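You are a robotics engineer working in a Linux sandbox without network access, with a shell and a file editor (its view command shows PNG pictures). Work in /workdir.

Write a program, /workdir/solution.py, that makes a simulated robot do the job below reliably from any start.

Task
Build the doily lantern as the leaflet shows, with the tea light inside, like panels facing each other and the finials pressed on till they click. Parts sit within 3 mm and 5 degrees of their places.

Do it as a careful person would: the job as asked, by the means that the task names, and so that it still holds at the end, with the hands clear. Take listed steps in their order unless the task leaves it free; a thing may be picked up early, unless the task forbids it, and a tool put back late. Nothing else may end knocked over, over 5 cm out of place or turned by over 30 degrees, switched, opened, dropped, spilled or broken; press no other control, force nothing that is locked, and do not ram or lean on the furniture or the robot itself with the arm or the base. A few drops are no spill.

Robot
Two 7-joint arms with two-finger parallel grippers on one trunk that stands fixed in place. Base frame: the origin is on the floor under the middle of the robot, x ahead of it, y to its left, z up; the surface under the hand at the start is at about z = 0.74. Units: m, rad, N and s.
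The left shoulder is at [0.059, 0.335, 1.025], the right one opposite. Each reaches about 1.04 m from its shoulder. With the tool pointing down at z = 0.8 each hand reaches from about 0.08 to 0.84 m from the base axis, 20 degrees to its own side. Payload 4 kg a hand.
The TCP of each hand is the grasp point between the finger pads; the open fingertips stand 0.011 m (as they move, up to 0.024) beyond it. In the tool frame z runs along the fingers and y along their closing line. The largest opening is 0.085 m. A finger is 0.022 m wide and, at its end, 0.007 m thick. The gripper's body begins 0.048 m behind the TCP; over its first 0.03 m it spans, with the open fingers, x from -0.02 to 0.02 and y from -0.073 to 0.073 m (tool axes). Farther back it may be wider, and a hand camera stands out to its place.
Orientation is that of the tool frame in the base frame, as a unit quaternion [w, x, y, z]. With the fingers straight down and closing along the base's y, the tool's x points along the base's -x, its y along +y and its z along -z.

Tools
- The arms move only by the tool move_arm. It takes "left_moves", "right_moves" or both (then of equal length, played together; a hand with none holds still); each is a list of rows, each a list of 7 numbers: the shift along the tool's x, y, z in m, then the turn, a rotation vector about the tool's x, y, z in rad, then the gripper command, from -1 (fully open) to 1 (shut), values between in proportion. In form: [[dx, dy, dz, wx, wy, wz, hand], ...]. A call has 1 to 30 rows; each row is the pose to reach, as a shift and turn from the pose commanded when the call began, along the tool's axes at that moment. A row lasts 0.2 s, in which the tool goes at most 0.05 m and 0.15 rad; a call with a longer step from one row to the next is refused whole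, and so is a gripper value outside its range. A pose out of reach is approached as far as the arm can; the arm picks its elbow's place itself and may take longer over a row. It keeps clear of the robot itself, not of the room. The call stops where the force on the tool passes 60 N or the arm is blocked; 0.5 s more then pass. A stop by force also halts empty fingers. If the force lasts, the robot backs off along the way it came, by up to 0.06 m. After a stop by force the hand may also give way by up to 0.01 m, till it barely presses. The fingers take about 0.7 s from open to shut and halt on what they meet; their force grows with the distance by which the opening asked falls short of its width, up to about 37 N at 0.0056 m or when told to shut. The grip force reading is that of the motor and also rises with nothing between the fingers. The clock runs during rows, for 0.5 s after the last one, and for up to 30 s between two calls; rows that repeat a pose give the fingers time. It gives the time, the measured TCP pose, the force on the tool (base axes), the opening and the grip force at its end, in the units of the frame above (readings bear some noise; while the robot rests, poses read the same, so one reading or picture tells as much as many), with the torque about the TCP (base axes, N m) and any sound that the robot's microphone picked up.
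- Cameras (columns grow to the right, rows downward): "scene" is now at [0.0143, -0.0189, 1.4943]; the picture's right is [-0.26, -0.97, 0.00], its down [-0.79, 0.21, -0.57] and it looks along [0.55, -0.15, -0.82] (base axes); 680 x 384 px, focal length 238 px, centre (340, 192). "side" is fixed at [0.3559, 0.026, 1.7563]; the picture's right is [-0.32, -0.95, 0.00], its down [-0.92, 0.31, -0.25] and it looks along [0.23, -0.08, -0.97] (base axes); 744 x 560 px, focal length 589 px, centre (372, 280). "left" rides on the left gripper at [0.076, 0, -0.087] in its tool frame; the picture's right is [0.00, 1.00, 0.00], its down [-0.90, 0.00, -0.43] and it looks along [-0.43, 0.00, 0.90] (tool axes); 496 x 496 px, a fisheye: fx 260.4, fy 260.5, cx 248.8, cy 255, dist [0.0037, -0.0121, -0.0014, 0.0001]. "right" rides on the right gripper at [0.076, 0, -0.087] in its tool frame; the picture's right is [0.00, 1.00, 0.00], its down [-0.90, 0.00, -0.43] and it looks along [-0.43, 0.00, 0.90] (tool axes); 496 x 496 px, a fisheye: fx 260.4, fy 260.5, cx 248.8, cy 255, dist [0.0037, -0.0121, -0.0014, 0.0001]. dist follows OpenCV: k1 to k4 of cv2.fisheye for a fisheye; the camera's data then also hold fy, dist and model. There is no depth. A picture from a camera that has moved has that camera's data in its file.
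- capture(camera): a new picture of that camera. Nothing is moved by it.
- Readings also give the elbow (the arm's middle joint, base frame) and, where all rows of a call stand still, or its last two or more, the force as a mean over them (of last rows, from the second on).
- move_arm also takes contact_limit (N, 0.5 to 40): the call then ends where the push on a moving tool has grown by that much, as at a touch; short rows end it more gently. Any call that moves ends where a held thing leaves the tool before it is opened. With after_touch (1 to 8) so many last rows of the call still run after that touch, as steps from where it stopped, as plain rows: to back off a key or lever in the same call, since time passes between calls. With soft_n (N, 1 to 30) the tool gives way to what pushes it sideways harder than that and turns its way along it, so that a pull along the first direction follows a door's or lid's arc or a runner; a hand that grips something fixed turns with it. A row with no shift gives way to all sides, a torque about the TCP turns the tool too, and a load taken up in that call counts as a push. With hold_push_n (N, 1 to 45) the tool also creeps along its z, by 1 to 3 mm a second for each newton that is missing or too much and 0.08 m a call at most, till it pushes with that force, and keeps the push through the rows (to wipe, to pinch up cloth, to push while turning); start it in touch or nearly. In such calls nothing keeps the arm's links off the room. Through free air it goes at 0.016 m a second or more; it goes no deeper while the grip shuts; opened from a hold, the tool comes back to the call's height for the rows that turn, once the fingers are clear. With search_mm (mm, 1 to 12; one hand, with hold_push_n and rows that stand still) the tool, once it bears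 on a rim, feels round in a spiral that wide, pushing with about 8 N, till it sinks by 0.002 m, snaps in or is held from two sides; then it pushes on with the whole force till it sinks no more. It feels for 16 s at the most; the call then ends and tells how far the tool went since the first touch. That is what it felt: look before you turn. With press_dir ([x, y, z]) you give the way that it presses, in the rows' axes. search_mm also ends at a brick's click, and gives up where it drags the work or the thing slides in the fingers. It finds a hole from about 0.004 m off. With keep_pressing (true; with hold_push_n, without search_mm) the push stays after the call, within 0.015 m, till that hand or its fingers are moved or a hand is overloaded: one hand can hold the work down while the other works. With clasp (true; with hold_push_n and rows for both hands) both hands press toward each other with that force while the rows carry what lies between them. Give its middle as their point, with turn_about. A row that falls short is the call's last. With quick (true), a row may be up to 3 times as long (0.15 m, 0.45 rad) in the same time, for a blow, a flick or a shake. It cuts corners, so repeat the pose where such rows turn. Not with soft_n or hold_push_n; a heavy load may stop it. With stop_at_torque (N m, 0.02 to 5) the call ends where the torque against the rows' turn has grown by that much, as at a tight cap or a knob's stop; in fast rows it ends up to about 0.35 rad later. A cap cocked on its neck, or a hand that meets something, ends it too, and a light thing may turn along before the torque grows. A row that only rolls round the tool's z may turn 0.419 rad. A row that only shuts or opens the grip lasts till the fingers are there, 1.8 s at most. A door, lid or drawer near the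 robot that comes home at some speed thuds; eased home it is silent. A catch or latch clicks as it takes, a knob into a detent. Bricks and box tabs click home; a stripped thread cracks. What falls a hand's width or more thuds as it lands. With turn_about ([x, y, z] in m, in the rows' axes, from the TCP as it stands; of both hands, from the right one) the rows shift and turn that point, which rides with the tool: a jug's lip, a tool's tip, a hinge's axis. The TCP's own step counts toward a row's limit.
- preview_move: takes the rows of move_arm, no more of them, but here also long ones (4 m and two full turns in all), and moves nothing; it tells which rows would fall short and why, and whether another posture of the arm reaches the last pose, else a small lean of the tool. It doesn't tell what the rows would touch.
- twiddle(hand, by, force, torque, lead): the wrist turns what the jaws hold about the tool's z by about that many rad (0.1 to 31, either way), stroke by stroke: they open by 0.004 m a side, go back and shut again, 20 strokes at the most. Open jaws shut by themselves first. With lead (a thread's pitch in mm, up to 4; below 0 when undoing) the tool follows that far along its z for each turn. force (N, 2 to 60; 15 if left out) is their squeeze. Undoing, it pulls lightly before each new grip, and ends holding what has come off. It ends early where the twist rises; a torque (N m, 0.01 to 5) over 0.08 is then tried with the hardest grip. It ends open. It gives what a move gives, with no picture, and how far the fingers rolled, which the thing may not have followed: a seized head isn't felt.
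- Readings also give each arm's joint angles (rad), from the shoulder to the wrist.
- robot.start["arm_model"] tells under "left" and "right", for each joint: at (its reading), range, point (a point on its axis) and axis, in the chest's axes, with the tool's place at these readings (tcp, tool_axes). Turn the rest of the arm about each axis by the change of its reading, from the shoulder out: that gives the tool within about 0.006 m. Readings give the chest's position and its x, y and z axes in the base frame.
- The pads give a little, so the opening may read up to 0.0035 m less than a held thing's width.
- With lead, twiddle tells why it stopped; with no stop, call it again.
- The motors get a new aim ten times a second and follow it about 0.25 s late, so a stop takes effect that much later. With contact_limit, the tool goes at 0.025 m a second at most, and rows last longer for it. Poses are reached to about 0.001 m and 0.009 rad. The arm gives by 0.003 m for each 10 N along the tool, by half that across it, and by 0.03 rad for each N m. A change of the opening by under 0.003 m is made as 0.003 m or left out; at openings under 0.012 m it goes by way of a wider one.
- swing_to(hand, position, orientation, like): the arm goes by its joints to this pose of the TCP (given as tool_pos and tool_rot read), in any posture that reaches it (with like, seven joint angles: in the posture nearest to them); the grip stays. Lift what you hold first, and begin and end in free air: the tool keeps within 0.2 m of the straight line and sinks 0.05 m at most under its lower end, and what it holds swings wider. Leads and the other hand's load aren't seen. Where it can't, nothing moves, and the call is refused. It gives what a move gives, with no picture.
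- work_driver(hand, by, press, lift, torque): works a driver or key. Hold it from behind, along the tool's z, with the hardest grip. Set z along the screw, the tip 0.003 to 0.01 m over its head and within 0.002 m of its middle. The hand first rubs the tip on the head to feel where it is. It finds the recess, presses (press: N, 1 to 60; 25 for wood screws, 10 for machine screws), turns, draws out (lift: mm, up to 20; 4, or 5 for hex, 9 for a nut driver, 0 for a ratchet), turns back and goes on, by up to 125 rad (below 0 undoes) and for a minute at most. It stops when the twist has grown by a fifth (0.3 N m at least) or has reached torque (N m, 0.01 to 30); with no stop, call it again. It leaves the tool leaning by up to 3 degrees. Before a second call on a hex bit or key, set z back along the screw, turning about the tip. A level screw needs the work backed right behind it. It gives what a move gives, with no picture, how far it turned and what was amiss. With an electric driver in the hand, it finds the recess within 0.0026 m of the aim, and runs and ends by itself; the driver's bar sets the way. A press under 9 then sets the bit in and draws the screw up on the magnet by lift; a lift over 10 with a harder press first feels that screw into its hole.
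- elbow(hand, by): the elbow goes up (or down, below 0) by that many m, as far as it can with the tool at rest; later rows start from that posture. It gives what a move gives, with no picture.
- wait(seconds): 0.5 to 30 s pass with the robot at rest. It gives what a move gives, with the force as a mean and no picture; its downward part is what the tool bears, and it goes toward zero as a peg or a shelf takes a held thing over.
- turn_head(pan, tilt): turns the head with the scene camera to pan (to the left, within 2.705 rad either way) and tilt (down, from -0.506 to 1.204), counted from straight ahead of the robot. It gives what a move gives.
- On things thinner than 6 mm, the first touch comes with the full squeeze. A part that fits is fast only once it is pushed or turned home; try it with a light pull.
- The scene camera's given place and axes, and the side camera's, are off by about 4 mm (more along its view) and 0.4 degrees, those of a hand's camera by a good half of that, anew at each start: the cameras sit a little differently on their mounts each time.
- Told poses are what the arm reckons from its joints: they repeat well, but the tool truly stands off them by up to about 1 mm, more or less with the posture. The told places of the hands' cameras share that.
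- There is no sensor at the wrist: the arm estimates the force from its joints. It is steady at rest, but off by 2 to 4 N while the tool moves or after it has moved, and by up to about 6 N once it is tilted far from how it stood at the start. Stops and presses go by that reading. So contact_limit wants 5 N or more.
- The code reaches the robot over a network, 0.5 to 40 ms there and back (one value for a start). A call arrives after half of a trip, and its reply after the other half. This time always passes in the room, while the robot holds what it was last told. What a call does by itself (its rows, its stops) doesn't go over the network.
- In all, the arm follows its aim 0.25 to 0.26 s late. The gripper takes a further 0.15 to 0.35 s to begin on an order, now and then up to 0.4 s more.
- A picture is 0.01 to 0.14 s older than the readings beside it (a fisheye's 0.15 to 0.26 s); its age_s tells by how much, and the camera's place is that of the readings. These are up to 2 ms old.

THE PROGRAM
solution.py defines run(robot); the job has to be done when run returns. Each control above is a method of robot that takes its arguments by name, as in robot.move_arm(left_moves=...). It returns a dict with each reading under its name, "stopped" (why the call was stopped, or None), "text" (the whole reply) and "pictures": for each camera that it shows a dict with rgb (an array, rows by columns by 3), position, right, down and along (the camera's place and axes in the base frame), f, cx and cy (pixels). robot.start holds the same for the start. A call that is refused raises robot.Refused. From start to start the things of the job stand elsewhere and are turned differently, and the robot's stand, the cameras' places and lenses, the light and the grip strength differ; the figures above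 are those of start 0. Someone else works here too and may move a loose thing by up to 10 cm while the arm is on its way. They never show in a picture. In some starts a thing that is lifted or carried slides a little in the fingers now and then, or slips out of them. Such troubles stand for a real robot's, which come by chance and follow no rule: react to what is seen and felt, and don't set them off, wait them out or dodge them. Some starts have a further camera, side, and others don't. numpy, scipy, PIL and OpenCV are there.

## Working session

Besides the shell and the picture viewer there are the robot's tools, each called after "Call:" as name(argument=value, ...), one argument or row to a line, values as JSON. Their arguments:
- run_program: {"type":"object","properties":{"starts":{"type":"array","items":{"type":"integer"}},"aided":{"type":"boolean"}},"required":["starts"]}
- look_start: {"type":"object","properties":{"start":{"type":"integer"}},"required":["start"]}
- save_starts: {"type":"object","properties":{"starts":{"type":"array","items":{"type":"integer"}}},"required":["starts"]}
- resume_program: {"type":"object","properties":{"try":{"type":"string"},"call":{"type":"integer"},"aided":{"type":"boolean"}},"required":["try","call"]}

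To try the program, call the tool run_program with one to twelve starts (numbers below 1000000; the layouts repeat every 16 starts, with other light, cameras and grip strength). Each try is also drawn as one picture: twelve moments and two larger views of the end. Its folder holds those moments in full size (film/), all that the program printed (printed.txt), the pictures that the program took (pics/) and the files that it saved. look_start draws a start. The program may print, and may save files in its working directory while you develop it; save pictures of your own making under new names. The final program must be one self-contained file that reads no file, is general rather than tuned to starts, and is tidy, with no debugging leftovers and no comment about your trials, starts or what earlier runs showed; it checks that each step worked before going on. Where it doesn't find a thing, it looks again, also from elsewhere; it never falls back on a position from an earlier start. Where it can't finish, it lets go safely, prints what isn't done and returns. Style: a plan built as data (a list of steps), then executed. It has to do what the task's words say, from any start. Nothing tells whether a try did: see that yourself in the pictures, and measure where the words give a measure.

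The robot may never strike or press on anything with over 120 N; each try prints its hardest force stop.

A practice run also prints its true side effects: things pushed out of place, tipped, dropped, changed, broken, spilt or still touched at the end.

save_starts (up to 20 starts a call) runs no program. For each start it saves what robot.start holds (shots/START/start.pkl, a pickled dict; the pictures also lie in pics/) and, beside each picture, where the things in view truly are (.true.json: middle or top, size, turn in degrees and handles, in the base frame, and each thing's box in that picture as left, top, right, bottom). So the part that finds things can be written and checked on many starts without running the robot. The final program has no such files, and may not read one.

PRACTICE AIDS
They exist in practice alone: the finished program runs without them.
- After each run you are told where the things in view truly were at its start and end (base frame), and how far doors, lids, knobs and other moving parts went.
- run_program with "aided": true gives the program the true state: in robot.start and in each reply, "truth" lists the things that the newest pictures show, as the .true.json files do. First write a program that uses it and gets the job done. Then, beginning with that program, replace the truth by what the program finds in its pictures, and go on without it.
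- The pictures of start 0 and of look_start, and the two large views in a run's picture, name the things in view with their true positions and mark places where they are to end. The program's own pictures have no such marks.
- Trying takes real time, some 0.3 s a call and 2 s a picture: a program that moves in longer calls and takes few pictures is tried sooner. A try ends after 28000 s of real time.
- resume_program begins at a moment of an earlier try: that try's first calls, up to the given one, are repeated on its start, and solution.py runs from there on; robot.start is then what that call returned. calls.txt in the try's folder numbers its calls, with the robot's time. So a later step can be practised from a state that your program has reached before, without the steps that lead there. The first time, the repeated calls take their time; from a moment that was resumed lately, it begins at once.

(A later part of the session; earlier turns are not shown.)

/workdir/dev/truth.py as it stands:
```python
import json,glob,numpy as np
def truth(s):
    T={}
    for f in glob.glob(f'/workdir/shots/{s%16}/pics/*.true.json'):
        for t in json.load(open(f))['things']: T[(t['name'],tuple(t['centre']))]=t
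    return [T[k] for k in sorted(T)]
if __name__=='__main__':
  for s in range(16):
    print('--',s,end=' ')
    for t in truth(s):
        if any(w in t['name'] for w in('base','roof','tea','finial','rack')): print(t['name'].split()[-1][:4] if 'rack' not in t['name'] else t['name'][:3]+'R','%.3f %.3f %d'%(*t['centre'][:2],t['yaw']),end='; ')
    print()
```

```bash
cd /workdir/dev; cat p8_build.py; cat trace.py mk.sh lg.sh t7.py off.py fake.py
```

```text
# ---------------------------------------------------------------- taking parts and putting them in

ENTRY = {'tea light': .0074, 'post': .020, 'pink panel': .110, 'blue panel': .110, 'roof': .0193, 'finial': .0123}
HOVER = {'base': .03, 'tea light': .04, 'post': .045, 'pink panel': .15, 'blue panel': .15, 'roof': .045,
         'finial': .035}
SEATS = {'tea light': pose((0, 0, DECK)), 'post': pose((-PITCH, -PITCH, .008)), 'pink panel': pose((0, -PITCH, DECK)),
         'blue panel': pose((0, -PITCH, DECK)), 'roof': pose((0, 0, .138)), 'finial': pose((-PITCH, -PITCH, .145))}
MOUTHS = {'tea light': circle(.023, .008), 'post': border(.011, .011, .022), 'roof': border(.05, .05, .03),
          'pink panel': grid((-.039, .039), 0, (.113, .125)), 'blue panel': grid((-.039, .039), 0, (.113, .125)),
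          'finial': grid(0, 0, (.010, .014, .018, .036))}
PECKS = [np.zeros(2)] * 2 + [np.array([np.cos(2.4 * k), np.sin(2.4 * k)]) * 0.4 * MM * np.sqrt(k) for k in range(1, 23)]
LANTERN = Shape(box(.064, .064, (0, .167), BROWN, edged=False), box(.011, .011, (.167, .186), BRASS, edged=False))
ROOM_AROUND = {'finial': (.02, .09), 'tea light': (.025, .04), 'roof': (.02, .05)}
TRIES = 6


def grip_spread(body, slide=1.5, swing=2.0):
    """Prior deviations of a held body, which can slide and swing between the pads but hardly across them."""
    across = np.abs(body.local[1, :3])
    return spread(.4 + slide * np.sqrt(np.maximum(1 - across ** 2, 0)), .6 + swing * across)


def room_around(shape, T, body):
    """The distance on the table between a shape at T and a body."""
    corners = apply(T @ turn(EZ, 0), shape.corners)
    frame = flat_pose(*T[:2, 3], 0, heading(T[:, np.abs(T[2, :3]).argmin()]))
    corners = apply(inv(frame), corners)
    outline = np.array([[corners.min(0) - EZ, corners.max(0) + EZ]])
    return box_distance(apply(inv(frame) @ body.T, body.shape.skin), outline)[0]


class Builder:
    def __init__(self, robot):
        self.rig = Rig(robot)
        self.scene = Scene(self.rig)
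        self.hands = list(self.rig.hands.values())
        self.fitted = []

    # ---- choosing

    def way_to_take(self, hand, body, grip, space=None):
        space = space or Space(self.scene, hand, [body], alone=True)
        return reach(space, body.T, grip.local, grip.widths, spins(SPINS[body.name]), RISE[body.name])

    def way_to_put(self, hand, seat, grip, hold, space=None):
        space = space or Space(self.scene, hand, alone=True)
        return reach(space, seat.T, hold, grip.widths, spins(SYMMETRY[seat.name]), HOVER[seat.name])

    def choose(self, bodies, seat, limit=np.inf):
        """The hand, part and grip with which a seat is filled most easily, or None."""
        best, least = None, limit
        for hand in self.hands:
            spaces = {b: Space(self.scene, hand, [b], alone=True) for b in bodies}
            for grip in sorted(GRIPS[seat.name], key=lambda g: g.cost):
                if grip.cost < least:
                    way, body = min(((self.way_to_take(hand, b, grip, spaces[b]), b) for b in bodies),
                                    key=lambda option: option[0].cost)
                    cost = way.cost + grip.cost
                    if cost < least:
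                        cost += self.way_to_put(hand, seat, grip, way.spin @ grip.local, spaces[body]).cost
                    if cost < least:
                        best, least = (hand, body, grip), cost
        log('choose', seat.name, best and (best[0].name, best[2].tilt), round(least, 2))
        return best

    # ---- taking and laying down

    def take(self, hand, body, grip):
        scene, name, rise = self.scene, body.name, RISE[body.name]
        way = self.way_to_take(hand, body, grip)
        hand.open_to(grip.opening)
        travel(scene, hand, raised(way.T, rise), way.q)
        if not scene.confirm(self.rig.look(hand.name), body):
            raise Astray(body.lineage()[-1], 'is not where it was')
        tool = body.T @ way.spin @ grip.local
        if gap(tool, way.T)[1] > 12 * DEG:
            raise Trouble(f'the {name} lies another way round')
        hand.move(raised(tool, rise - .005))
        if hand.move(tool, step=.005, contact_limit=8) and hand.T[2, 3] > tool[2, 3] + .002:
            hand.move(raised(tool, rise))
            raise Astray(body.lineage()[-1], 'was in the way of the fingers')
        hand.open_to(max(grip.width - .006, 0))
        hand.stay(2)
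        if not max(grip.width - .0035, .0012) < hand.width < grip.width + .0015:
            hand.open_to(grip.opening)
            hand.move(raised(tool, rise))
            raise Astray(body.lineage()[-1], 'was missed by the grip')
        hand.load, hand.held_width = body, hand.width
        body.parent, body.local = hand, inv(way.spin @ grip.local)
        hand.move(raised(tool, .02), step=.005)
        hand.move(raised(tool, rise), step=.015)

    def let_go(self, hand, grip, T, parent=None):
        body, hand.load = hand.load, None
        hand.open_to(grip.opening)
        body.put(T, parent)
        hand.move(raised(hand.aim, RISE[body.name]), step=.01, contact_limit=10)

    def lay(self, hand, spot, grip):
        """Lays the load down on the table."""
        body = hand.load
        way = self.way_to_put(hand, spot, grip, inv(body.local))
        if way.q is None:
            raise Trouble(f'the {body.name} cannot be laid there')
        travel(self.scene, hand, raised(way.T, HOVER[body.name]), way.q)
        hand.move(raised(way.T, .008), step=.005, contact_limit=10)
        hand.move(raised(way.T, -.001), step=.002, contact_limit=8)
        self.let_go(hand, grip, spot.T @ way.spin)
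        if not self.scene.confirm(self.rig.look(hand.name), body):
            raise Astray(body, 'did not stay where it was laid')

    def shift(self, body, places):
        """Moves a part to the first of these places on the table that can be reached."""
        for T in places:
            spot = part(body.name, T)
            choice = self.choose([body], spot)
            if choice:
                self.take(*choice)
                return self.lay(choice[0], spot, choice[2])
        raise Trouble(f'the {body.name} is out of reach')

    # ---- putting in

    def watch(self, hand, seat):
        """Brings the other hand's camera to where it sees the seat from aside; returns the cameras to use."""
        other, points = hand.other, apply(seat.T, MOUTHS[seat.name])
        space = Space(self.scene, other, sinking=HOVER[seat.name])
        own = unit(((hand.T @ LENS)[:3, 3] - points.mean(0))[:2])
        other.open_to(OPEN)
        for _, _, T, q in self.scene.viewpoints(other, points, np.arange(0, 360, 20) * DEG, (.2, .25, .3), (20, 35, 50),
                                                space, lambda eye: 2 * (unit(eye - points.mean(0))[:2] @ own) ** 2):
            if try_routes(self.scene, other, T, q):
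                return hand.name, other.name
        log('no watcher')
        return hand.name,

    def measure(self, hand, cameras, reaches):
        """Measures the held part against the base and what stands on it."""
        scene, body, base = self.scene, hand.load, self.scene.base
        views = self.rig.look(*cameras)
        posts = [b for b in self.fitted if b.name == 'post']
        for post in posts:
            post.local = post.seat
        free = {body: grip_spread(body), base: spread((2, 2, .7), (.1, .1, 1))}
        free.update({v: spread(1.2, .2) for v in views[1:]})
        free.update({p: spread((.3, .3, .1), (.15, .15, .7)) for p in posts})
        a, b = body.local, base.T
        shares = fit(views, free, scene.bodies, [b for b in self.fitted if b not in posts], reaches)
        log('  measure', body.name, 'part %.2f' % shares[body], show(inv(a) @ body.local), '| base %.2f' % shares[base],
            show(inv(b) @ base.T), np.array([shares[x] for x in self.fitted]).round(2))
        return shares

    def mouth(self, seat):
        """The pose of a seat, moved along with the posts that flank or carry it."""
        tops = [(apply(p.T, EZ * POST_LENGTH), apply(p.parent.T @ p.seat, EZ * POST_LENGTH))
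                for p in self.fitted if p.name == 'post' and seat.name != 'post']
        shifts = [true - ideal for true, ideal in tops if norm((ideal - seat.T[:3, 3])[:2]) < .07]
        return shifted(seat.T, np.mean(shifts, 0) * (1, 1, 0)) if shifts else seat.T

    def insert(self, hand, seat, grip):
        scene, body, name, entry = self.scene, hand.load, seat.name, ENTRY[seat.name]
        way = self.way_to_put(hand, seat, grip, inv(body.local))
        if way.q is None:
            raise Trouble(f'the {name} cannot be brought to its place')
        target = lambda height: raised(self.mouth(seat) @ way.spin @ inv(body.local), height)
        height = lambda: body.T[2, 3] - seat.T[2, 3]
        travel(scene, hand, raised(way.T, HOVER[name]), way.q)
        cameras = self.watch(hand, seat)
        self.measure(hand, cameras, (6, 4, 2.5, 2))
        hand.move(target(HOVER[name] - .01))
        hand.move(target(entry + .004), step=.004, contact_limit=8)
        for attempt, peck in enumerate(PECKS):
            if attempt % 3 == 0 or attempt == 1:
                self.measure(hand, cameras, (4, 2.5, 2))
            start = shifted(target(entry + .0025), seat.T[:3, :2] @ peck)
            hand.settle(start, apply(start @ body.local, np.zeros(3)))
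            start = hand.aim
            hand.move(raised(start, -.008), step=.0015, contact_limit=6)
            log('  peck', name, attempt, show(inv(self.mouth(seat)) @ body.T @ inv(way.spin)), hand.force)
            if height() < entry - .003:
                for limit in (8, 12, 18):
                    if height() > (.006 if name == 'finial' else .0018):
                        hand.move(raised(hand.aim, -height() - .002), step=.004 if height() > .01 else .002,
                                  contact_limit=limit)
                log('  lowered', name, attempt, show(inv(seat.T) @ body.T @ inv(way.spin)), hand.force)
                if height() < (.009 if name == 'finial' else .003):
                    break
            hand.move(raised(start, .0015), step=.005)
        else:
            raise Trouble(f'the {name} would not go in')
        self.let_go(hand, grip, seat.T @ way.spin, seat.parent)
        body.seat = body.local
        views = self.rig.look(*cameras)
        free = {body: spread((1, 1, 2), (1, 1, 2)), **{v: spread(1, .15) for v in views}}
        share = fit(views, free, scene.bodies, [scene.base] + self.fitted, (4, 2.5, 2))[body]
        log('  placed', name, 'share %.2f' % share, show(inv(body.seat) @ body.local))
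        body.local = body.seat
        self.fitted.append(body)

    def press(self, finial):
        """Presses a finial down with one fingertip of a shut hand until it clicks."""
        scene, clicks = self.scene, self.rig.clicks
        hold = pose((0, 0, .022)) @ DOWN @ pose((0, .0035, -tip_length(0)))
        ways = [(reach(Space(scene, hand, [finial], alone=True), finial.T, hold, [0], spins(12), .035), hand)
                for hand in self.hands]
        way, hand = min(ways, key=lambda option: option[0].cost + 2 * norm(option[1].T[:3, 3] - finial.middle))
        hand.open_to(0)
        travel(scene, hand, raised(way.T, .035), way.q)
        for force in (22, 32, 45):
            hand.move(raised(way.T, .008), step=.005, contact_limit=8)
            hand.move(raised(way.T, -.003), step=.0015, contact_limit=6)
            log('  touch', show(inv(way.T) @ hand.T), hand.force)
            hand.stay(8, hold_push_n=force)
            log('  press', force, show(inv(way.T) @ hand.T), hand.force, self.rig.clicks - clicks)
            hand.move(raised(hand.aim, .008), step=.004)
            if self.rig.clicks > clicks:
                break
        hand.move(raised(way.T, .035), step=.01)
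        if self.rig.clicks == clicks:
            raise Trouble('a finial did not click')

    # ---- the steps

    def survey(self):
        self.scene.survey()

    def loose(self, but):
        return [b for b in self.scene.bodies if b.parent is None and b is not but]

    def site_cost(self, T):
        cost = norm((T[:2, 3] - (.49, -.06)) / (.07, .12)) ** 2 + (wrap(heading(T[:, 0]), np.pi / 2) / (25 * DEG)) ** 2
        for body in self.loose(but=self.scene.base):
            room = room_around(LANTERN, T, body)
            least, wish = ROOM_AROUND.get(body.name, (.045, .08))
            cost += np.inf if room < least else 2 * max(0, (wish - room) / (wish - least))
        return cost

    def site_base(self):
        base = self.scene.base
        sites = [(self.site_cost(T), T) for T in
                 (pose(p) for p in grid(np.arange(.41, .62, .015), np.arange(-.30, .08, .015), TABLE))]
        sites.sort(key=first)
        log('site', show(base.T), self.site_cost(base.T), '->', show(sites[0][1]), sites[0][0])
        if self.site_cost(base.T) > sites[0][0] + 2:
            self.shift(base, [T for _, T in sites[:5]])
        base.local = flat_pose(*base.T[:2, 3], TABLE, wrap(heading(base.T[:, 0]), np.pi / 2))

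    def seat(self, name, quarter):
        return part(name, turn(EZ, quarter * np.pi / 2) @ SEATS[name], self.scene.base)

    def clear_places(self, body):
        """Places on the table with room all round for a part that lies as this one does, the nearest first."""
        places = []
        for p in grid(np.arange(.38, .70, .02), np.arange(-.46, .12, .02), body.middle[2]):
            T = shifted(body.T, p - body.middle)
            if all(room_around(body.shape, T, b) > (.11 if b is self.scene.base else .055) for b in self.loose(body)):
                places.append((norm(p - body.middle) + norm(p[:2] - (.52, -.2)), T))
        return [T for _, T in sorted(places, key=first)[:4]]

    def make_room(self):
        """Moves finials away that could not be taken once the lantern stands beside them."""
        scene = self.scene
        for finial in scene.finials:
            if room_around(LANTERN, scene.base.T, finial) < .11:
                known, scene.bodies = scene.bodies, scene.bodies + [Body('lantern', LANTERN, scene.base.T)]
                easy = any(self.way_to_take(hand, finial, grip).cost < 1.5 for hand in self.hands
                           for grip in GRIPS['finial'] if abs(grip.tilt) > 50)
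                scene.bodies = known
                if not easy:
                    self.shift(finial, self.clear_places(finial))

    def install(self, name, quarter):
        seat = self.seat(name, quarter)
        spare = [b for b in self.scene.named(name) if b not in self.fitted]
        choice = self.choose(spare, seat)
        if not choice:
            raise Trouble(f'no way to bring a {name} to its place')
        hand, body, grip = choice
        self.take(hand, body, grip)
        self.insert(hand, seat, grip)
        if name == 'finial':
            self.press(body)

    def finish(self):
        for hand in self.hands:
            hand.open_to(OPEN)
            park(self.scene, hand)

    def perform(self, action, arguments):
        for _ in range(TRIES):
            try:
                return action(self, *arguments)
            except Astray as trouble:
                log('TROUBLE', trouble)
                self.scene.refind(trouble.body)
            except Trouble as trouble:
                log('TROUBLE', trouble)
                if any(hand.load for hand in self.hands):
                    raise
        raise Trouble('too many tries')


PLAN = [('find the parts', Builder.survey),
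        ('set the base within reach', Builder.site_base),
        ('make room round the base', Builder.make_room),
        ('put the tea light in the ring', Builder.install, 'tea light', 0),
        *[('stand a post in its socket', Builder.install, 'post', k) for k in (1, 2, 0, 3)],
        *[('slide in a pink panel', Builder.install, 'pink panel', k) for k in (1, 3)],
        *[('slide in a blue panel', Builder.install, 'blue panel', k) for k in (0, 2)],
        ('lay the roof on the pins', Builder.install, 'roof', 0),
        *[('press on a finial', Builder.install, 'finial', k) for k in (1, 2, 0, 3)],
        ('take the hands away', Builder.finish)]


def run(robot):
    builder = Builder(robot)
    for k, (title, action, *arguments) in enumerate(PLAN):
        log('==', title)
        try:
            builder.perform(action, arguments)
        except Trouble as trouble:
            print('Stopped:', title, trouble)
            return


import pickle, time as _time
_n=[0]
def _wrap_rig():
    call,look=Rig.call,Rig.look
    def c(self,control,**a):
        ag=''
        if control=='swing_to':
            H=self.hands[a['hand']]; J,_,TT=H.kinematics.forward(np.linspace(H.q,a['like'],12))
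            G=np.array([armgap(H,T,j[3]) for T,j in zip(TT,J)])
            ag='armgap min %s end %s'%((G.min(0)*1000).round().astype(int).tolist(),(G[-1]*1000).round().astype(int).tolist())
        try: r=call(self,control,**a)
        except Exception as e:
            _n[0]+=0; open('trace.txt','a').write('REFUSED %s %s %s %s\n'%(control,str(e)[:400],ag,np.round(a.get('position',0),3))); raise
        _n[0]+=1
        h=a.get('hand') or ('left' if 'left_moves' in a else 'right')
        rows=a.get(h+'_moves'); opt={k:v for k,v in a.items() if 'moves' not in k and k not in('hand','position','orientation','like')}
        std=('time_s','left_','right_','chest','head pan','left joints','right joints','stops so far')
        extra=[l for l in r['text'].split('\n') if not l.startswith(std)]
        s='#%d t=%.0f %s %s %s %s -> p=%s F=%s w=%.1f g=%s %s'%(_n[0],r['time_s'],h[0].upper(),control[:5],('n%d d=%s'%(len(rows),(np.array(rows[-1][:3])*1000).round(1).tolist())) if rows else '',opt or '',
            (np.array(r[h+'_tool_pos'])*1000).round(1).tolist(),r[h+'_ft_force'],r[h+'_width']*1000,r[h+'_grasp_force'],' | '.join(extra)[:260]+ag)
        open('trace.txt','a').write(s+'\n'); self.last=r
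        if VERBOSE[0]: print(s)
        return r
    def l(self,*cams):
        told={n:h.T.copy() for n,h in self.hands.items()}
        vs=look(self,*cams)
        for v in vs:
            _n[0]+=1; v.id=_n[0]
            d=dict(v.__dict__); d['rgb']=d['rgb'].astype(np.uint8); d['mount']=v.mount.local.copy(); d['readT']=told
            for k in list(d):
                if k in('image','linear','classes','hidden'): del d[k]
            d['bodies']=[(b.name,b.seen_at(v),b.held) for b in _scene[0].bodies if b.name in SHAPES] if _scene else []
            pickle.dump(d,open('v%03d_%s.pkl'%(_n[0],v.camera),'wb')); open('trace.txt','a').write('#%d look %s\n'%(_n[0],v.camera))
        return vs
    Rig.call,Rig.look=c,l
VERBOSE=[False]
_wrap_rig()
def show(T): return '%s mm rot %s'%((T[:3,3]*1000).round(2),(rotvec(T)/DEG).round(2))
np.set_printoptions(precision=3,suppress=True,linewidth=200)
def log(*a):
    s=' '.join(map(str,a)); open('trace.txt','a').write('LOG '+s+'\n'); open('log.txt','a').write('[%d %.0fs] '%(_n[0],_time.process_time())+s+'\n')
_scene=[]
_si=Scene.__init__
def _init(self,rig): _si(self,rig); _scene.append(self)
Scene.__init__=_init
def armgap(H,T,elbow):
    def pts(h,T,e):
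        l=np.vstack([arm_line(h,T,e),apply(T,[EZ*.0])]); return [np.linspace(a,b,8) for a,b in zip(l,l[1:])]
    A,B=pts(H,T,elbow),pts(H.other,H.other.T,H.other.elbow)
    d=lambda a,b: norm(np.vstack(a)[:,None]-np.vstack(b)).min()
    return [d(A[:3],B[:3]),d(A[3:],B[:3]),d(A[:3],B[3:]),d(A[3:],B[3:])]
#!/bin/bash
cd /workdir/dev; cat p0_math.py p1_shape.py p1b_parts.py p2_view.py p3_arm.py p4_space.py p5_find.py p6_scene.py p7_grips.py p8_build.py "$@" trace.py > ../solution.py
#!/bin/bash
# lg.sh run_start [from-pattern]
sed -e 's/  */ /g' -e 's/\[ /[/g' -e 's/ mm rot//g' /workdir/runs/$1/log.txt | cut -c1-170
# offline plan test: python t7.py starts...
exec(open('/workdir/dev/g2.py').read())
OUT=[]
def log(*a):
    if a[0]=='choose': OUT.append('%s:%s%s=%s'%(a[1][:2],a[2][0][0] if a[2] else '-',a[2][1] if a[2] else '',a[3]))
    elif a[0] in('TROUBLE','no watcher'): OUT.append('<'+' '.join(map(str,a))+'>')
def load_scene(B,s):
    L,B.scene.walls=pickle.load(open(f'/workdir/shots/scene{s}.pkl','rb')); sc=B.scene; sc.bodies=[]
    for n,T,p in L: b=part(n,T); b.put(T,sc.bodies[p] if p is not None else None); sc.bodies.append(b)
    sc.base,sc.roof,sc.tea=[sc.named(n)[0] for n in('base','roof','tea light')]; sc.posts,sc.panels,sc.finials=sc.named('post'),sc.named('pink panel','blue panel'),sc.named('finial')
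def move_arm(s,**a):
    return dict(s.state,stopped=None,text='')
def fmove(h,T,**k):
    h.T=h.aim=T; q,e,_,room=h.kinematics.inverse(T); i=np.abs(q-h.q).max(1).argmin(); h.q,h.elbow=q[i],e[i]
def fswing(h,T,q): h.T=h.aim=T; h.q=np.array(q); h.elbow=h.kinematics.forward(h.q[None])[0][0,3]; NS[0]+=1
def fopen(h,w): h.width=w
Hand.move,Hand.swing,Hand.open_to=fmove,fswing,fopen
NS=[0]
class Off(Builder):
    def survey(s): load_scene(s,S); [park(s.scene,h) for h in s.hands]
    def take(s,hand,body,grip):
        way=s.way_to_take(hand,body,grip); hand.open_to(grip.opening); travel(s.scene,hand,raised(way.T,RISE[body.name]),way.q)
        hand.width=grip.width; hand.load=body; body.parent,body.local=hand,inv(way.spin@grip.local)
    def lay(s,hand,spot,grip):
        body=hand.load; way=s.way_to_put(hand,spot,grip,inv(body.local)); travel(s.scene,hand,raised(way.T,HOVER[body.name]),way.q); hand.move(way.T); s.let_go(hand,grip,spot.T@way.spin); OUT.append('->(%.2f,%.2f)'%tuple(spot.T[:2,3]))
    def insert(s,hand,seat,grip):
        body=hand.load; way=s.way_to_put(hand,seat,grip,inv(body.local)); travel(s.scene,hand,raised(way.T,HOVER[seat.name]),way.q); s.watch(hand,seat); hand.move(way.T); s.let_go(hand,grip,seat.T@way.spin,seat.parent); body.seat=body.local; s.fitted.append(body)
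    def press(s,f): pass
if __name__=='__main__':
  for S in map(int,sys.argv[1:]):
    B=Off(FakeRobot(S)); OUT.clear(); t=time.time(); NS[0]=0; TRIES=1
    for title,action,*a in PLAN:
        try: B.perform(getattr(Off,action.__name__),a)
        except Trouble as e: OUT.append('FAIL'); break
    print(S,'%.0fs %dsw'%(time.time()-t,NS[0]),*OUT,flush=True)
import sys; sys.argv=['x']
exec(open('/workdir/dev/t7.py').read().replace("if __name__=='__main__':","if 0:"))
def upto(s):
    global S,TRIES; S=s; TRIES=1; B=Off(FakeRobot(S))
    for title,action,*a in PLAN:
        try: getattr(Off,action.__name__)(B,*a)
        except Trouble as e: print(s,title,a,e); break
    return B
def why(B,h,T,widths,ign=()):
    sp=Space(B.scene,h,ign,alone=True); q,e,w,room=h.kinematics.inverse(T); i=room.argmax()
    g=np.min([sp.gaps(T,e[i],x) for x in widths],0); g[[2,3,6,7]]-=.004; g[8:]-=.008
    return 'room %.2f bend %.2f q7 %.2f gap %.0f@%d'%(room[i],abs(q[i,3]),q[i,6],g.min()*1000,g.argmin())
import pickle
class FakeRobot:
    class Refused(Exception): pass
    def __init__(s,n): s.start=pickle.load(open(f'/workdir/shots/{n}/start.pkl','rb')); s.state=dict(s.start); s.log=[]
    def swing_to(s,hand,position,orientation,like):
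        st=s.state; st[hand+'_tool_pos']=position; st[hand+'_tool_rot']=orientation; st[hand+'_joint angles']=like
        ch=pose(s.start['chest position'],np.array(s.start['chest axes']).T)
        st[hand+'_elbow']=Kinematics(s.start['arm_model'][hand],ch).forward(np.array([like]))[0][0,3]; s.log.append((hand,np.round(position,2)))
        return dict(st)
    def capture(s,camera): return s.start
```

```bash
cd /workdir; python dev/truth.py; cat dev/g2.py dev/sv.py dev/cache.py; cat dev/dbg.py | head -60
```

```text
-- 0 fini 0.472 -0.056 -75; fini 0.480 -0.257 160; fini 0.640 -0.275 -36; fini 0.724 -0.247 25; base 0.626 -0.103 41; roof 0.591 -0.419 -133; panR 0.558 0.103 -97; ligh 0.368 -0.041 164; 
-- 1 fini 0.468 -0.085 -112; fini 0.503 -0.384 -137; fini 0.687 -0.184 -34; fini 0.771 -0.085 -128; base 0.656 -0.070 -23; roof 0.709 -0.294 18; ligh 0.568 -0.196 -26; 
-- 2 fini 0.491 -0.162 162; fini 0.600 -0.135 59; fini 0.677 -0.100 43; fini 0.698 -0.147 -87; base 0.452 -0.011 -66; roof 0.753 0.014 -91; panR 0.586 0.192 -82; ligh 0.635 -0.244 26; 
-- 3 fini 0.474 0.021 56; fini 0.553 0.002 143; fini 0.561 -0.204 130; fini 0.771 -0.095 56; base 0.655 -0.078 -4; roof 0.740 -0.242 102; panR 0.507 0.148 -103; ligh 0.770 -0.401 168; 
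-- 4 fini 0.398 -0.074 127; fini 0.590 -0.202 -83; fini 0.656 -0.201 -171; fini 0.700 -0.232 141; base 0.610 -0.069 58; roof 0.498 -0.325 -5; panR 0.487 0.183 -83; ligh 0.367 0.037 -81; 
-- 5 fini 0.575 -0.080 -142; fini 0.629 -0.131 -140; fini 0.702 -0.082 84; fini 0.721 0.000 133; base 0.385 0.074 -91; roof 0.620 -0.235 173; ligh 0.621 0.091 -5; 
-- 6 fini 0.459 -0.397 -68; fini 0.505 -0.158 58; fini 0.704 -0.138 84; fini 0.709 -0.199 61; base 0.399 -0.071 172; roof 0.655 -0.360 25; panR 0.573 0.058 -93; ligh 0.449 -0.295 141; 
-- 7 fini 0.404 -0.090 -35; fini 0.431 -0.014 173; fini 0.516 -0.034 24; fini 0.748 0.090 35; base 0.618 0.049 93; roof 0.668 -0.201 -89; panR 0.508 0.228 -73; ligh 0.536 -0.114 49; 
-- 8 fini 0.412 -0.037 86; fini 0.467 -0.060 134; fini 0.479 -0.203 -65; fini 0.686 -0.113 -111; base 0.591 -0.032 -87; roof 0.648 -0.334 -2; panR 0.580 0.195 -79; ligh 0.735 -0.034 8; 
-- 9 fini 0.670 -0.204 16; fini 0.684 -0.022 -47; fini 0.699 -0.110 12; fini 0.716 -0.209 4; base 0.468 -0.173 4; roof 0.603 -0.416 160; ligh 0.775 0.020 -171; 
-- 10 fini 0.521 -0.356 22; fini 0.542 -0.297 -45; fini 0.543 -0.030 122; fini 0.586 -0.141 43; base 0.764 -0.032 176; roof 0.767 -0.227 30; ligh 0.631 -0.202 -56; 
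-- 11 fini 0.382 -0.258 108; fini 0.598 -0.173 46; fini 0.620 -0.054 98; fini 0.633 -0.129 104; base 0.411 -0.054 45; roof 0.729 -0.264 63; panR 0.561 0.169 -105; ligh 0.518 -0.328 153; 
-- 12 fini 0.485 -0.255 -175; fini 0.692 -0.157 147; fini 0.717 -0.217 -162; fini 0.730 -0.008 -64; base 0.567 -0.085 -61; roof 0.568 -0.424 -140; panR 0.539 0.160 -59; ligh 0.723 -0.085 -123; 
-- 13 fini 0.405 -0.223 -140; fini 0.460 -0.239 53; fini 0.630 -0.099 146; fini 0.673 -0.371 70; base 0.520 -0.043 179; roof 0.708 -0.211 102; panR 0.499 0.189 -53; ligh 0.495 -0.184 118; 
-- 14 fini 0.547 -0.518 78; fini 0.575 -0.389 -128; fini 0.639 -0.153 -63; fini 0.658 -0.220 -18; base 0.516 -0.161 -31; roof 0.681 -0.396 178; panR 0.544 0.060 -73; ligh 0.694 -0.064 -171; 
-- 15 fini 0.492 -0.030 -89; fini 0.518 -0.287 -64; fini 0.567 -0.200 7; fini 0.733 -0.085 -178; base 0.601 -0.001 19; roof 0.703 -0.279 -99; panR 0.550 0.273 -58; ligh 0.409 -0.158 -161; 
import glob,time,os
for f in ['p0_math','p1_shape','p1b_parts','p2_view','p3_arm','p4_space','p5_find','p6_scene','p7_grips','p8_build','fake','dbg']:
    if os.path.exists(f'/workdir/dev/{f}.py'): exec(compile(open(f'/workdir/dev/{f}.py').read(),f,'exec'))
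import sys; sys.path.insert(0,'/workdir/dev')
from truth import truth
def survey_views(s): return lvs('%s_start%d/../%s_start%d/..//%s_start%d'%(('006' if s<8 else '007',s)*3),{}) if 0 else [lv(f,M) for M in [{}] for f in sorted(glob.glob('/workdir/runs/%s_start%d/v*.pkl'%('006' if s<8 else '007',s)))]
def true_bodies(s):
    B=[];po=[];pa=[]
    for t in truth(s):
        x,y,z=t['centre']; a=t['yaw']*DEG; n=t['name']
        k={'lantern base':'base','lantern roof':'roof','tea light':'tea light'}.get(n)
        if k: B.append(Body(k,SHAPES[k],flat_pose(x,y,TABLE,a)))
        elif n=='lantern post': po.append(Body('post',SHAPES['post'],flat_pose(x,y,.745,a)))
        elif n=='doily panel': pa.append(Body('panel',None,flat_pose(x,y,z,a)@turn(EX,3.5*DEG)@pose((0,0,-.0545))))
        elif n=='brass finial': B.append(Body('finial',SHAPES['finial'],flat_pose(x,y,.7479,a)@turn(EY,np.pi/2)@pose((0,0,-.011))))
    po.sort(key=lambda b:b.T[1,3]); pa.sort(key=lambda b:b.T[1,3])
    for i,b in enumerate(pa): b.name='blue panel' if i<2 else 'pink panel'; b.shape=SHAPES[b.name]
    for n,L in(('post rack',po),('panel rack',pa)):
        c=np.mean([b.T[:3,3] for b in L],0); B.append(Body(n,SHAPES[n],flat_pose(c[0],c[1],TABLE,heading(L[-1].T[:3,3]-L[0].T[:3,3])-np.pi/2)))
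    return B+po+pa

log=print

import re
def V(run,i): return lv(min(glob.glob(f'/workdir/runs/{run}/v*.pkl'),key=lambda f:abs(int(re.search(r'/v(\d+)_',f)[1])-i-.1)))
# sv.py run_start out ids... : pictures (with the model as it was believed when taken, if o)
exec(open('/workdir/dev/g2.py').read())
run,out=sys.argv[1:3]; ims=[]; os.path.exists(out) and os.remove(out); sc=float(os.environ.get('SC',1)); crop=eval(os.environ.get('CROP','None'))
for a in sys.argv[3:]:
    v=V(run,int(a.rstrip('o')))
    B=[Body(n,SHAPES[n],T) for n,T,h in getattr(v,'bodies',[]) if n!='leaflet']
    if a.endswith('o'): im=overlay(v,B,sc=sc,crop=crop or (0,0,*v.size))
    else: im=overlay(v,[Body('x',SHAPES['base'],np.eye(4))],sc=sc,crop=crop or (0,0,*v.size),raw=True)
    cv2.putText(im,str(v.id)+v.camera[0],(4,16),0,.55,(0,255,255),2); ims.append(im)
sheet(ims,out)
exec(open('g2.py').read())
for s in range(int(sys.argv[1]),16,2):
    rig=Rig(FakeRobot(s)); sc=Scene(rig); vs=survey_views(s)
    for v in vs: v.mount=rig.hands[v.camera].mount
    sc.identify(vs)
    tb=true_bodies(s); print(s,max(min(norm(b.middle-t.middle) for b in sc.bodies if b.name==t.name) for t in tb).round(4),sc.walls[:,3].round(2),flush=True)
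    tr=[b for b in true_bodies(s) if b.name=='post']
    for p in sc.posts:
        t=min(tr,key=lambda b:norm(b.middle-p.middle)); p.put(t.T,p.parent)
    pickle.dump(([(b.name,b.T,sc.bodies.index(b.parent) if b.parent else None) for b in sc.bodies],sc.walls),open(f'/workdir/shots/scene{s}.pkl','wb'))
import pickle
def tool_of(rd,h):
    q=rd[h+'_tool_rot']; return pose(rd[h+'_tool_pos'],Rotation.from_quat([q[1],q[2],q[3],q[0]]).as_matrix())
def load_view(f,mounts):
    p=pickle.load(open(f,'rb')); rd=p['reading']
    if 'left_tool_rot' not in rd:
        v=View(p['cam'],p,mounts[p['cam']],{},{}); v.name=p['name']
        v.tools={p['cam']:v.told@inv(pose((.0758,0,-.0874),rotation(EY*-25.5*DEG)@rotation(EZ*90*DEG)))}; v.widths={p['cam']:.085}; return v
    v=View(p['cam'],p,mounts[p['cam']],{h:tool_of(rd,h) for h in('left','right')},{h:rd[h+'_width'] for h in('left','right')}); v.name=p['name']; v.rd=rd
    return v
def overlay(v,bodies,scene=(),sc=4,pad=12,crop=None,raw=False,found=True):
    scn=list(scene)+[b for b in bodies if b not in scene]
    px=np.vstack([v.project(apply(b.seen_at(v),b.shape.corners)) for b in bodies])
    lo=np.clip(px.min(0)-pad,0,v.size-2).astype(int); hi=np.clip(px.max(0)+pad,lo+2,v.size).astype(int)
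    if crop is not None: lo=np.array(crop[:2]); hi=np.array(crop[2:])
    im=cv2.resize(np.clip(v.image[lo[1]:hi[1],lo[0]:hi[0],::-1]*200,0,255).astype(np.uint8),None,fx=sc,fy=sc,interpolation=cv2.INTER_CUBIC)
    if not raw:
      for b in bodies:
        loc,n,t,w=find_edges(v,b,scn,2)
        P=v.project(apply(b.seen_at(v),loc))
        for p,tt,ww in zip(P,t,w):
            ok=ww>0.1 and norm(p-tt)<1
            cv2.circle(im,tuple((((p-lo+.5)*sc-.5)*16).astype(int)),16,(0,255,0) if ok else (0,0,255),-1,cv2.LINE_AA,4)
    return im
def sheet(ims,out,W=1500):
    rows=[];cur=[];x=0
    for i in ims:
        i=i[:,:W]
        if x+i.shape[1]>W: rows.append(cur);cur=[];x=0
        cur.append(i);x+=i.shape[1]
    rows.append(cur)
    M=np.zeros((sum(max(i.shape[0] for i in r) for r in rows),max(sum(i.shape[1] for i in r) for r in rows),3),np.uint8);y=0
    for r in rows:
        x=0
        for i in r: M[y:y+i.shape[0],x:x+i.shape[1]]=i;x+=i.shape[1]
        y+=max(i.shape[0] for i in r)
    cv2.imwrite(out,M)
def show(T): return '%s mm rot %s'%((T[:3,3]*1000).round(2),(rotvec(T)/DEG).round(2))
np.set_printoptions(precision=4,suppress=True,linewidth=200)

def lv(f,mounts=None):
    d=pickle.load(open(f,'rb')); v=View.__new__(View); v.__dict__.update(d); v.rgb=v.rgb.astype(np.float32); v.local=np.eye(4)
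    if mounts is None: v.mount=Mount(); v.mount.local=d['mount']
    else: v.mount=mounts.setdefault(v.camera,Mount())
    v.image=v.rgb/v.white(); v.linear=v.image**2.2; return v
def lvs(run,mounts=None,lo=0,hi=9999):
    import glob,re
    fs=sorted(glob.glob(f'/workdir/runs/{run}*/v*.pkl'),key=lambda f:int(re.search(r'/v(\d+)_',f)[1]))
    return [lv(f,mounts) for f in fs if lo<=int(re.search(r'/v(\d+)_',f)[1])<=hi]

class FH:
    def __init__(s,name,T=None): s.name=name; s.T=T
    def seen_at(s,v): return v.tools[s.name]
```

```bash
cd /workdir; dev/lg.sh 012_start1 | cut -c1-130 | head -150
```

```text
[0 1s] == find the parts
[24 14s] groove 3 1.62
[24 14s] groove 3 1.64
[24 14s] groove 2 1.33
[24 14s] groove 1 1.44
[24 14s] == set the base within reach
[24 15s] site [654.88 -70.17 740.22] [-0.02 -0. 66.91] inf -> [440. -210. 740.] [0. 0. 0.] 3.205551138919173
[24 15s] choose base ('right', 0) 0.16
[29 15s] confirm base [1.] [0.36 0.42 0.01] [0.03 0.01 -0. ]
[43 16s] confirm base [1.] [-0.31 -0.64 0.16] [-0. -0.02 -0. ]
[43 16s] == make room round the base
[43 16s] choose finial ('left', -80) 0.61
[48 17s] confirm finial [1.] [0.02 2.32 -1.73] [-0.17 -0. 0. ]
[60 17s] confirm finial [0.99] [0.05 0.21 0.79] [0.22 -0. 0. ]
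[60 17s] == put the tea light in the ring
[60 19s] choose tea light ('right', 0) 0.5
[65 19s] confirm tea light [0.85] [-0.47 0.06 0.03] [0. -0. -0.04]
[78 21s] measure tea light part 0.85 [0.89 0.04 1.59] [-0.16 0.44 -0.01] | base 0.93 [-0.3 0.05 0.85] [-0.01 0.01 0.05] []
[82 21s] measure tea light part 0.85 [0.51 -0.25 0.76] [0.16 -0.51 0. ] | base 0.92 [0.1 0.04 -0.05] [-0.02 -0.01 0.04] []
[85 21s] settle 3 [-0. 0.2 -0.1]
[86 21s] peck tea light 0 [-0.43 0.08 1.98] [0.21 0.25 0.2 ] [-0.6 -0.7 -2. ]
[87 21s] lowered tea light 0 [0.1 0.07 1.59] [0.19 -0.01 0.3 ] [-0.7 -0.9 3.5]
[91 21s] placed tea light share 0.84 [-0.02 -0.05 0.76] [-0.47 0.22 0.05]
[91 21s] == stand a post in its socket
[91 21s] choose post ('right', 30) 0.48
[97 22s] confirm post [0.96 0.92] [1.08 -0.55 0.11] [-0.01 -0. -0.25]
[112 23s] measure post part 0.88 [-0.94 0.13 0.3 ] [0.06 -0.05 -0.05] | base 0.94 [0.38 0.48 -0.5 ] [0.03 0. -0.05] [0.72]
[116 24s] measure post part 0.90 [0.02 0.08 -0.12] [0.03 -0.07 -0. ] | base 0.94 [-0.46 0.13 0.12] [0.02 -0. 0.05] [0.7]
[120 24s] settle 4 [0.2 -0.2 0.2]
[121 24s] peck post 0 [-0.2 -0.29 14.53] [-0.05 0.23 -0.02] [1.9 0.2 -3.7]
[122 24s] lowered post 0 [-0.12 0.24 0.33] [0.01 0.33 -0.12] [0.3 -0.3 3.2]
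[126 24s] placed post share 0.94 [-0.02 0.28 -0.04] [0.15 -0.1 -0.23]
[126 24s] == stand a post in its socket
[126 24s] choose post ('right', 40) 0.72
[135 25s] confirm post [0.9 0.85] [-0.57 -0.42 0.1 ] [-0.01 0.06 0.1 ]
[152 30s] measure post part 0.88 [-0.05 1.06 0.67] [-0.28 -0.01 -0.15] | base 0.94 [0.1 -0.37 0.12] [0. -0.03 -0.23] [0.79 0.95]
[156 30s] measure post part 0.89 [0.02 -0.04 -0.29] [0.06 -0. -0.08] | base 0.95 [-0.05 -0.03 -0.25] [0.02 -0.02 0.1 ] [0.74 0.95]
[159 30s] settle 3 [0.2 0.1 0.3]
[160 30s] peck post 0 [-0.1 -0.16 14.86] [0.1 0.01 -0.15] [-0.1 0.8 -3.9]
[161 30s] lowered post 0 [-0.14 -0.31 0.25] [0.02 0.03 0.03] [-0.4 -0.3 -0.9]
[165 30s] placed post share 0.92 [0.17 -0.16 -0.12] [0.07 -0.09 -0.09]
[165 30s] == stand a post in its socket
[165 30s] choose post ('left', 30) 0.72
[169 31s] confirm post [0.94 0.57] [2.1 -0.65 0.06] [0.03 -0.01 -0.19]
[182 32s] measure post part 0.84 [-0.37 0.06 0.11] [-0.03 0.2 -0.11] | base 0.96 [0.36 0.45 0.29] [-0. 0.04 0.04] [0.84 0.94 0.89]
[186 32s] measure post part 0.83 [-0.33 0.03 -0.14] [0.01 -0.01 -0.05] | base 0.97 [-0.43 0.33 -0.98] [-0.02 0.03 -0.03] [0.79 0.8
[193 32s] settle 7 [0.1 0.3 0.1]
[194 32s] peck post 0 [0.04 -0.15 14.63] [-0.34 -0.32 0.04] [1.3 -1.8 -0.4]
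[195 32s] lowered post 0 [-0.1 -0.18 1.22] [-0.11 -0.21 0.09] [1.7 1.4 3.5]
[199 33s] placed post share 0.84 [-0.07 0.17 -0. ] [-0.01 0.1 0.15]
[199 33s] == stand a post in its socket
[199 33s] choose post ('left', 20) 0.47
[206 33s] confirm post [0.93 0.97] [1.58 0.18 0.12] [0.01 -0.04 0.08]
[222 37s] measure post part 0.87 [-0.1 -0.9 0.33] [-0.32 0.12 0.06] | base 0.93 [0.55 -0.94 1.29] [-0.05 -0.03 -0.24] [0.87 0.98 0
[226 37s] measure post part 0.87 [-0.06 0.2 0.24] [-0.18 0.03 -0.04] | base 0.92 [0.36 0.25 -0.08] [-0.02 0.01 0.01] [0.86 0.99 0.
[227 37s] settle 1 [-0.2 -0.2 -0.1]
[228 37s] peck post 0 [-0.18 -0.83 14.77] [-0.2 0.03 0.07] [1.5 0.4 -1.1]
[229 37s] lowered post 0 [0.01 -0.73 0.07] [-0.2 0.03 0.07] [2.8 0.2 3.2]
[233 37s] placed post share 0.93 [0.11 -0.14 -0.15] [-0.02 -0.03 -0.16]
[233 37s] == slide in a pink panel
[233 38s] choose pink panel ('right', 10) 0.54
[239 38s] confirm pink panel [0.9 1. ] [-0.13 1.56 0.12] [0. -0.01 -0.25]
[252 39s] measure pink panel part 0.94 [0.29 0.02 -0.37] [0.09 -0.05 0.08] | base 0.94 [-1.04 -0.33 -0.25] [-0.02 0.04 0.03] [0.91
[256 40s] measure pink panel part 0.94 [-0.1 0.03 -0.33] [0.06 -0.03 0.04] | base 0.92 [-0.01 0.38 -0.37] [0.03 -0. 0.01] [0.86 0.
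[257 40s] settle 1 [0. 0. 0.5]
[258 40s] peck pink panel 0 [-0.55 0.33 104.47] [0.17 0.2 0.08] [0.7 -0.2 -0.1]
[259 40s] lowered pink panel 0 [-0.01 0.33 0.87] [0.1 0.12 0.17] [0.2 -2.8 4.9]
[263 40s] placed pink panel share 0.81 [0.1 0.08 -0.21] [-0.12 -0.05 0.32]
[263 40s] == slide in a pink panel
[263 40s] choose pink panel ('left', 10) 0.21
[268 40s] confirm pink panel [1. 0.84] [-0.17 -0.35 0.02] [0.02 0.01 -0.3 ]
[284 42s] measure pink panel part 0.94 [0.05 0.19 0.67] [-0.06 -0.06 -0.04] | base 0.94 [0.69 -0.01 0.08] [0. 0.02 -0.09] [0.93 0.
[288 43s] measure pink panel part 0.94 [0.06 -0.12 -0.27] [-0.1 0.09 0.03] | base 0.87 [0.03 0.05 0.25] [0.01 -0.01 0. ] [0.96 0.9
[291 43s] settle 3 [0.1 0.1 -0.7]
[292 43s] peck pink panel 0 [0.42 0.08 103.99] [-0.25 -0.18 0.04] [1.7 0.5 -2. ]
[293 43s] lowered pink panel 0 [0.47 0.24 0.09] [-0.17 -0.1 0.04] [1.8 0.6 2.2]
[297 43s] placed pink panel share 0.95 [0.16 0.11 0.23] [0.06 0.03 0.12]
[297 43s] == slide in a blue panel
[297 43s] choose blue panel ('right', 0) 0.38
[302 43s] confirm blue panel [0.96 1. ] [0.14 -0.08 0.03] [0.03 -0.01 0.52]
[314 45s] measure blue panel part 0.97 [-0.06 0.06 -0.03] [0.08 -0.11 0.01] | base 0.99 [-0.88 -0.37 -0. ] [-0.03 -0.04 0.06] [0.9
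[318 45s] measure blue panel part 0.97 [-0.09 0.09 0.05] [0.08 0.05 -0.03] | base 0.98 [0.31 0.18 0.05] [-0.01 -0.06 -0.07] [0.88 
[319 45s] settle 1 [0.1 0. 0.1]
[320 45s] peck blue panel 0 [-0.11 0.32 103.83] [0.09 0.22 0.29] [0.4 -0.1 -1.7]
[321 45s] lowered blue panel 0 [0.59 0.68 0.53] [0.09 -0.01 0.18] [-1.2 0.9 3.2]
[325 45s] placed blue panel share 0.89 [0.5 0.08 0.05] [0.04 -0.14 0.27]
[325 45s] == slide in a blue panel
[325 45s] choose blue panel ('left', 10) 0.2
[329 46s] confirm blue panel [0.98 0.91] [-0.09 0.03 0.11] [-0.05 0. 0.07]
[341 47s] measure blue panel part 0.94 [-0.47 0.06 0.05] [0.04 -0.1 -0.3 ] | base 0.96 [0.22 0.4 0.17] [0.05 0.03 0.14] [0.91 0.97
[345 47s] measure blue panel part 0.97 [-0.07 -0.17 -0.06] [-0.09 0.03 -0.19] | base 0.92 [0.08 0.62 -1.01] [0.03 -0.01 -0.04] [0.
[347 47s] settle 2 [0. 0.1 0.4]
[348 47s] peck blue panel 0 [-0.57 -0.49 104.07] [-0.25 0.02 -0.15] [2.2 0.8 0.2]
[349 47s] lowered blue panel 0 [-0.72 0.7 1.27] [-0.14 0.14 -0.16] [1.4 1.5 5.1]
[353 47s] placed blue panel share 0.89 [0.18 0.14 -0.1 ] [-0.18 -0.05 0.12]
[353 47s] == lay the roof on the pins
[353 48s] choose roof ('right', 0) 0.25
[357 48s] confirm roof [0.94] [0.79 -0.52 0.26] [-0.01 0.01 0.34]
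[370 49s] measure roof part 0.84 [0.36 0.08 0.91] [-0.17 -0.43 -0.2 ] | base 0.97 [1.05 -1.36 0.55] [-0.02 0.01 -0.07] [0. 0. 0.91
[374 49s] measure roof part 0.81 [0.02 -0.01 0.12] [0.07 0.12 0.01] | base 0.96 [-0.35 -0.02 0.11] [-0. 0. 0.08] [0. 0. 0.92 0.97 
[375 49s] settle 1 [0.3 -0.2 -0.1]
[376 49s] peck roof 0 [-0.55 0.13 13.95] [0.03 0.27 0.03] [-0.4 0.6 -1.6]
[377 49s] lowered roof 0 [0. 0.27 1.55] [0.03 0.27 0.03] [-1.2 0.4 -0.7]
[381 50s] placed roof share 0.95 [0.4 -0.53 0.96] [-0.11 -0.17 0.08]
[381 50s] == press on a finial
[381 51s] choose finial ('right', 70) 0.93
[387 52s] confirm finial [0.81] [0.02 0.92 0.36] [3.11 0. 0. ]
[401 53s] measure finial part 0.64 [-0.52 0.05 0.12] [0.04 -1.08 0. ] | base 0.79 [-1.47 0.28 -0.14] [0.03 0.15 0.17] [0. 0.79 0.4
[405 54s] measure finial part 0.61 [-0.31 -0. -0.09] [0.04 0.9 0. ] | base 0.86 [-0.15 0.05 -0.01] [0.02 0.09 -0.01] [0. 0.86 0.43
[407 54s] settle 2 [-0.1 0.2 0.1]
[408 54s] peck finial 0 [0.24 0.16 6.6 ] [-0.05 -0.43 -0.09] [-1. -0.8 -2.2]
[409 54s] lowered finial 0 [0.03 -0.2 2.78] [-0.1 -0.38 -0.02] [-0.3 0.5 -0.5]
[413 54s] placed finial share 0.50 [0.29 -0.13 1.11] [-0.01 0.09 -0.03]
[420 54s] touch [0.32 1.04 -1.52] [0.25 -0.14 -0.14] [1.2 -0.7 -1. ]
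[421 54s] press 22 [0.16 2.91 -0.42] [-0.34 -0.46 -0.29] [0.8 0.2 21.5] 0
[424 54s] touch [0.45 -1.78 -1.51] [0.11 0.07 0.38] [0.9 0.2 -1.3]
[425 54s] press 32 [0.81 0.98 0.39] [-0.26 -0.11 0.22] [-0.9 -1.8 32.5] 1
[427 54s] == press on a finial
[427 56s] choose finial ('left', 70) 0.72
[431 56s] confirm finial [0.91] [0.04 0.36 1.05] [-0.5 0. -0. ]
[445 58s] measure finial part 0.67 [2.66 0.21 0.72] [-0.04 -0.07 -0. ] | base 0.74 [1.43 0.56 -0.3 ] [-0.09 -0.13 0.06] [0. 0.92 0
[449 58s] measure finial part 0.61 [0.37 -0.04 0.09] [0.08 0.03 0. ] | base 0.74 [-0.04 0.32 0.25] [-0.02 -0.08 -0.05] [0. 0.94 0.
[456 58s] settle 7 [0.2 0.4 -0.7]
[457 58s] peck finial 0 [-0.39 0.73 12.61] [0.63 0.19 0.14] [1.8 1.8 -1.4]
[460 59s] measure finial part 0.62 [-0.95 -0.01 -0.2 ] [0.05 -0.28 -0. ] | base 0.76 [-0.06 0.07 0.33] [-0.03 -0.04 -0.06] [0. 0.9
[466 59s] settle 6 [-0.2 -0.2 -0.4]
[467 59s] peck finial 1 [0.31 0.25 6.26] [-0.23 0.01 -0.16] [2.4 0.3 -1.8]
[468 59s] lowered finial 1 [-0.49 0.81 2.9 ] [0.1 -0.3 0.24] [2.1 1.3 4.7]
[472 59s] placed finial share 0.38 [-0.52 0.52 1.56] [-0.15 -0.09 0.03]
[477 60s] touch [-0.34 0.66 -1.06] [0.24 0.2 0.15] [-0.9 0.8 -0.3]
[478 60s] press 22 [0.11 2.9 0.44] [-0.17 -0.26 0.15] [-0.7 -3.5 20.6] 1
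[480 60s] == press on a finial
[480 61s] choose finial ('right', 70) 0.99
[484 61s] confirm finial [0.93] [0.03 -0.06 0.35] [-0.12 0. 0. ]
[499 63s] measure finial part 0.62 [-0.75 0.04 -0.6 ] [0.02 -1.08 -0. ] | base 0.77 [-0.76 -1.36 -0.34] [0.08 0.11 -0.15] [0. 1. 0
[503 63s] measure finial part 0.62 [0.31 0.03 0.03] [0.06 0.42 0. ] | base 0.68 [-0.16 0.31 -0.1 ] [0.02 0.08 0.02] [0. 0.97 0. 0.
[507 63s] settle 4 [-0.2 0. 0.2]
[508 63s] peck finial 0 [-0.16 0.21 7.21] [-0.39 0.12 0.15] [-0.9 -0.2 -1.5]
[509 63s] lowered finial 0 [-0.68 0.64 2.76] [0.09 -0.05 0.3 ] [-1. -0.3 -1.4]
[513 64s] placed finial share 0.43 [-0.1 0.18 1.38] [0.05 -0. -0.01]
[519 65s] touch [0.91 0.74 -1.34] [0.22 -0.11 -0.1 ] [-0.2 -0.2 -0.9]
[520 65s] press 22 [2.26 1.21 0.16] [-0.39 0.17 -0.01] [-0.8 -2.3 22.6] 1
[522 65s] == press on a finial
[522 65s] choose finial ('right', 80) 1.15
[527 65s] confirm finial [0.92] [0.04 -0.48 0.8 ] [-0.39 0. 0. ]
[541 67s] measure finial part 0.65 [-1.12 0.1 0.08] [-0.05 0.2 -0. ] | base 0.93 [-0.3 1.08 0.47] [0. 0.04 0.05] [0. 0. 0.94 0.99 
[545 67s] measure finial part 0.59 [-1.6 0.07 -0.77] [-0.03 0.56 0. ] | base 0.61 [-0.28 0.08 -0.26] [0.05 0.01 0.12] [0. 0. 0.95 
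[547 67s] settle 2 [0.1 -0.2 -0.4]
[548 67s] peck finial 0 [-0.11 -0.63 7.05] [-0.22 0.39 -0.18] [-1.8 0. -3.4]
[549 67s] lowered finial 0 [-0.11 -0.61 1.51] [0.11 -0.04 -0.26] [-0.8 0.7 1.1]
```

```bash
cd /workdir; ls runs/012_start1 | head -20; ls runs/012_start1/film; cat runs/012_start1/printed.txt | tail; cat dev/truth.py; ls shots/2 shots/2/pics
```

```text
calls.txt
film
film.png
log.txt
pics
printed.txt
solution.py
trace.txt
v003_left.pkl
v005_left.pkl
v007_left.pkl
v010_left.pkl
v013_right.pkl
v015_right.pkl
v018_right.pkl
v021_right.pkl
v024_right.pkl
v029_right.pkl
v043_right.pkl
v048_left.pkl
00_0s.png
01_36s.png
02_94s.png
03_135s.png
04_188s.png
05_237s.png
06_334s.png
07_419s.png
08_574s.png
09_713s.png
10_934s.png
11_1022s.png
import json,glob,numpy as np
def truth(s):
    T={}
    for f in glob.glob(f'/workdir/shots/{s%16}/pics/*.true.json'):
        for t in json.load(open(f))['things']: T[(t['name'],tuple(t['centre']))]=t
    return [T[k] for k in sorted(T)]
if __name__=='__main__':
  for s in range(16):
    print('--',s,end=' ')
    for t in truth(s):
        if any(w in t['name'] for w in('base','roof','tea','finial','rack')): print(t['name'].split()[-1][:4] if 'rack' not in t['name'] else t['name'][:3]+'R','%.3f %.3f %d'%(*t['centre'][:2],t['yaw']),end='; ')
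    print()
shots/2:
pics
start.pkl

shots/2/pics:
000_left.json
000_left.png
000_left.true.json
000_right.json
000_right.png
000_right.true.json
000_scene.json
000_scene.png
000_scene.true.json
000_side.json
000_side.png
000_side.true.json
```

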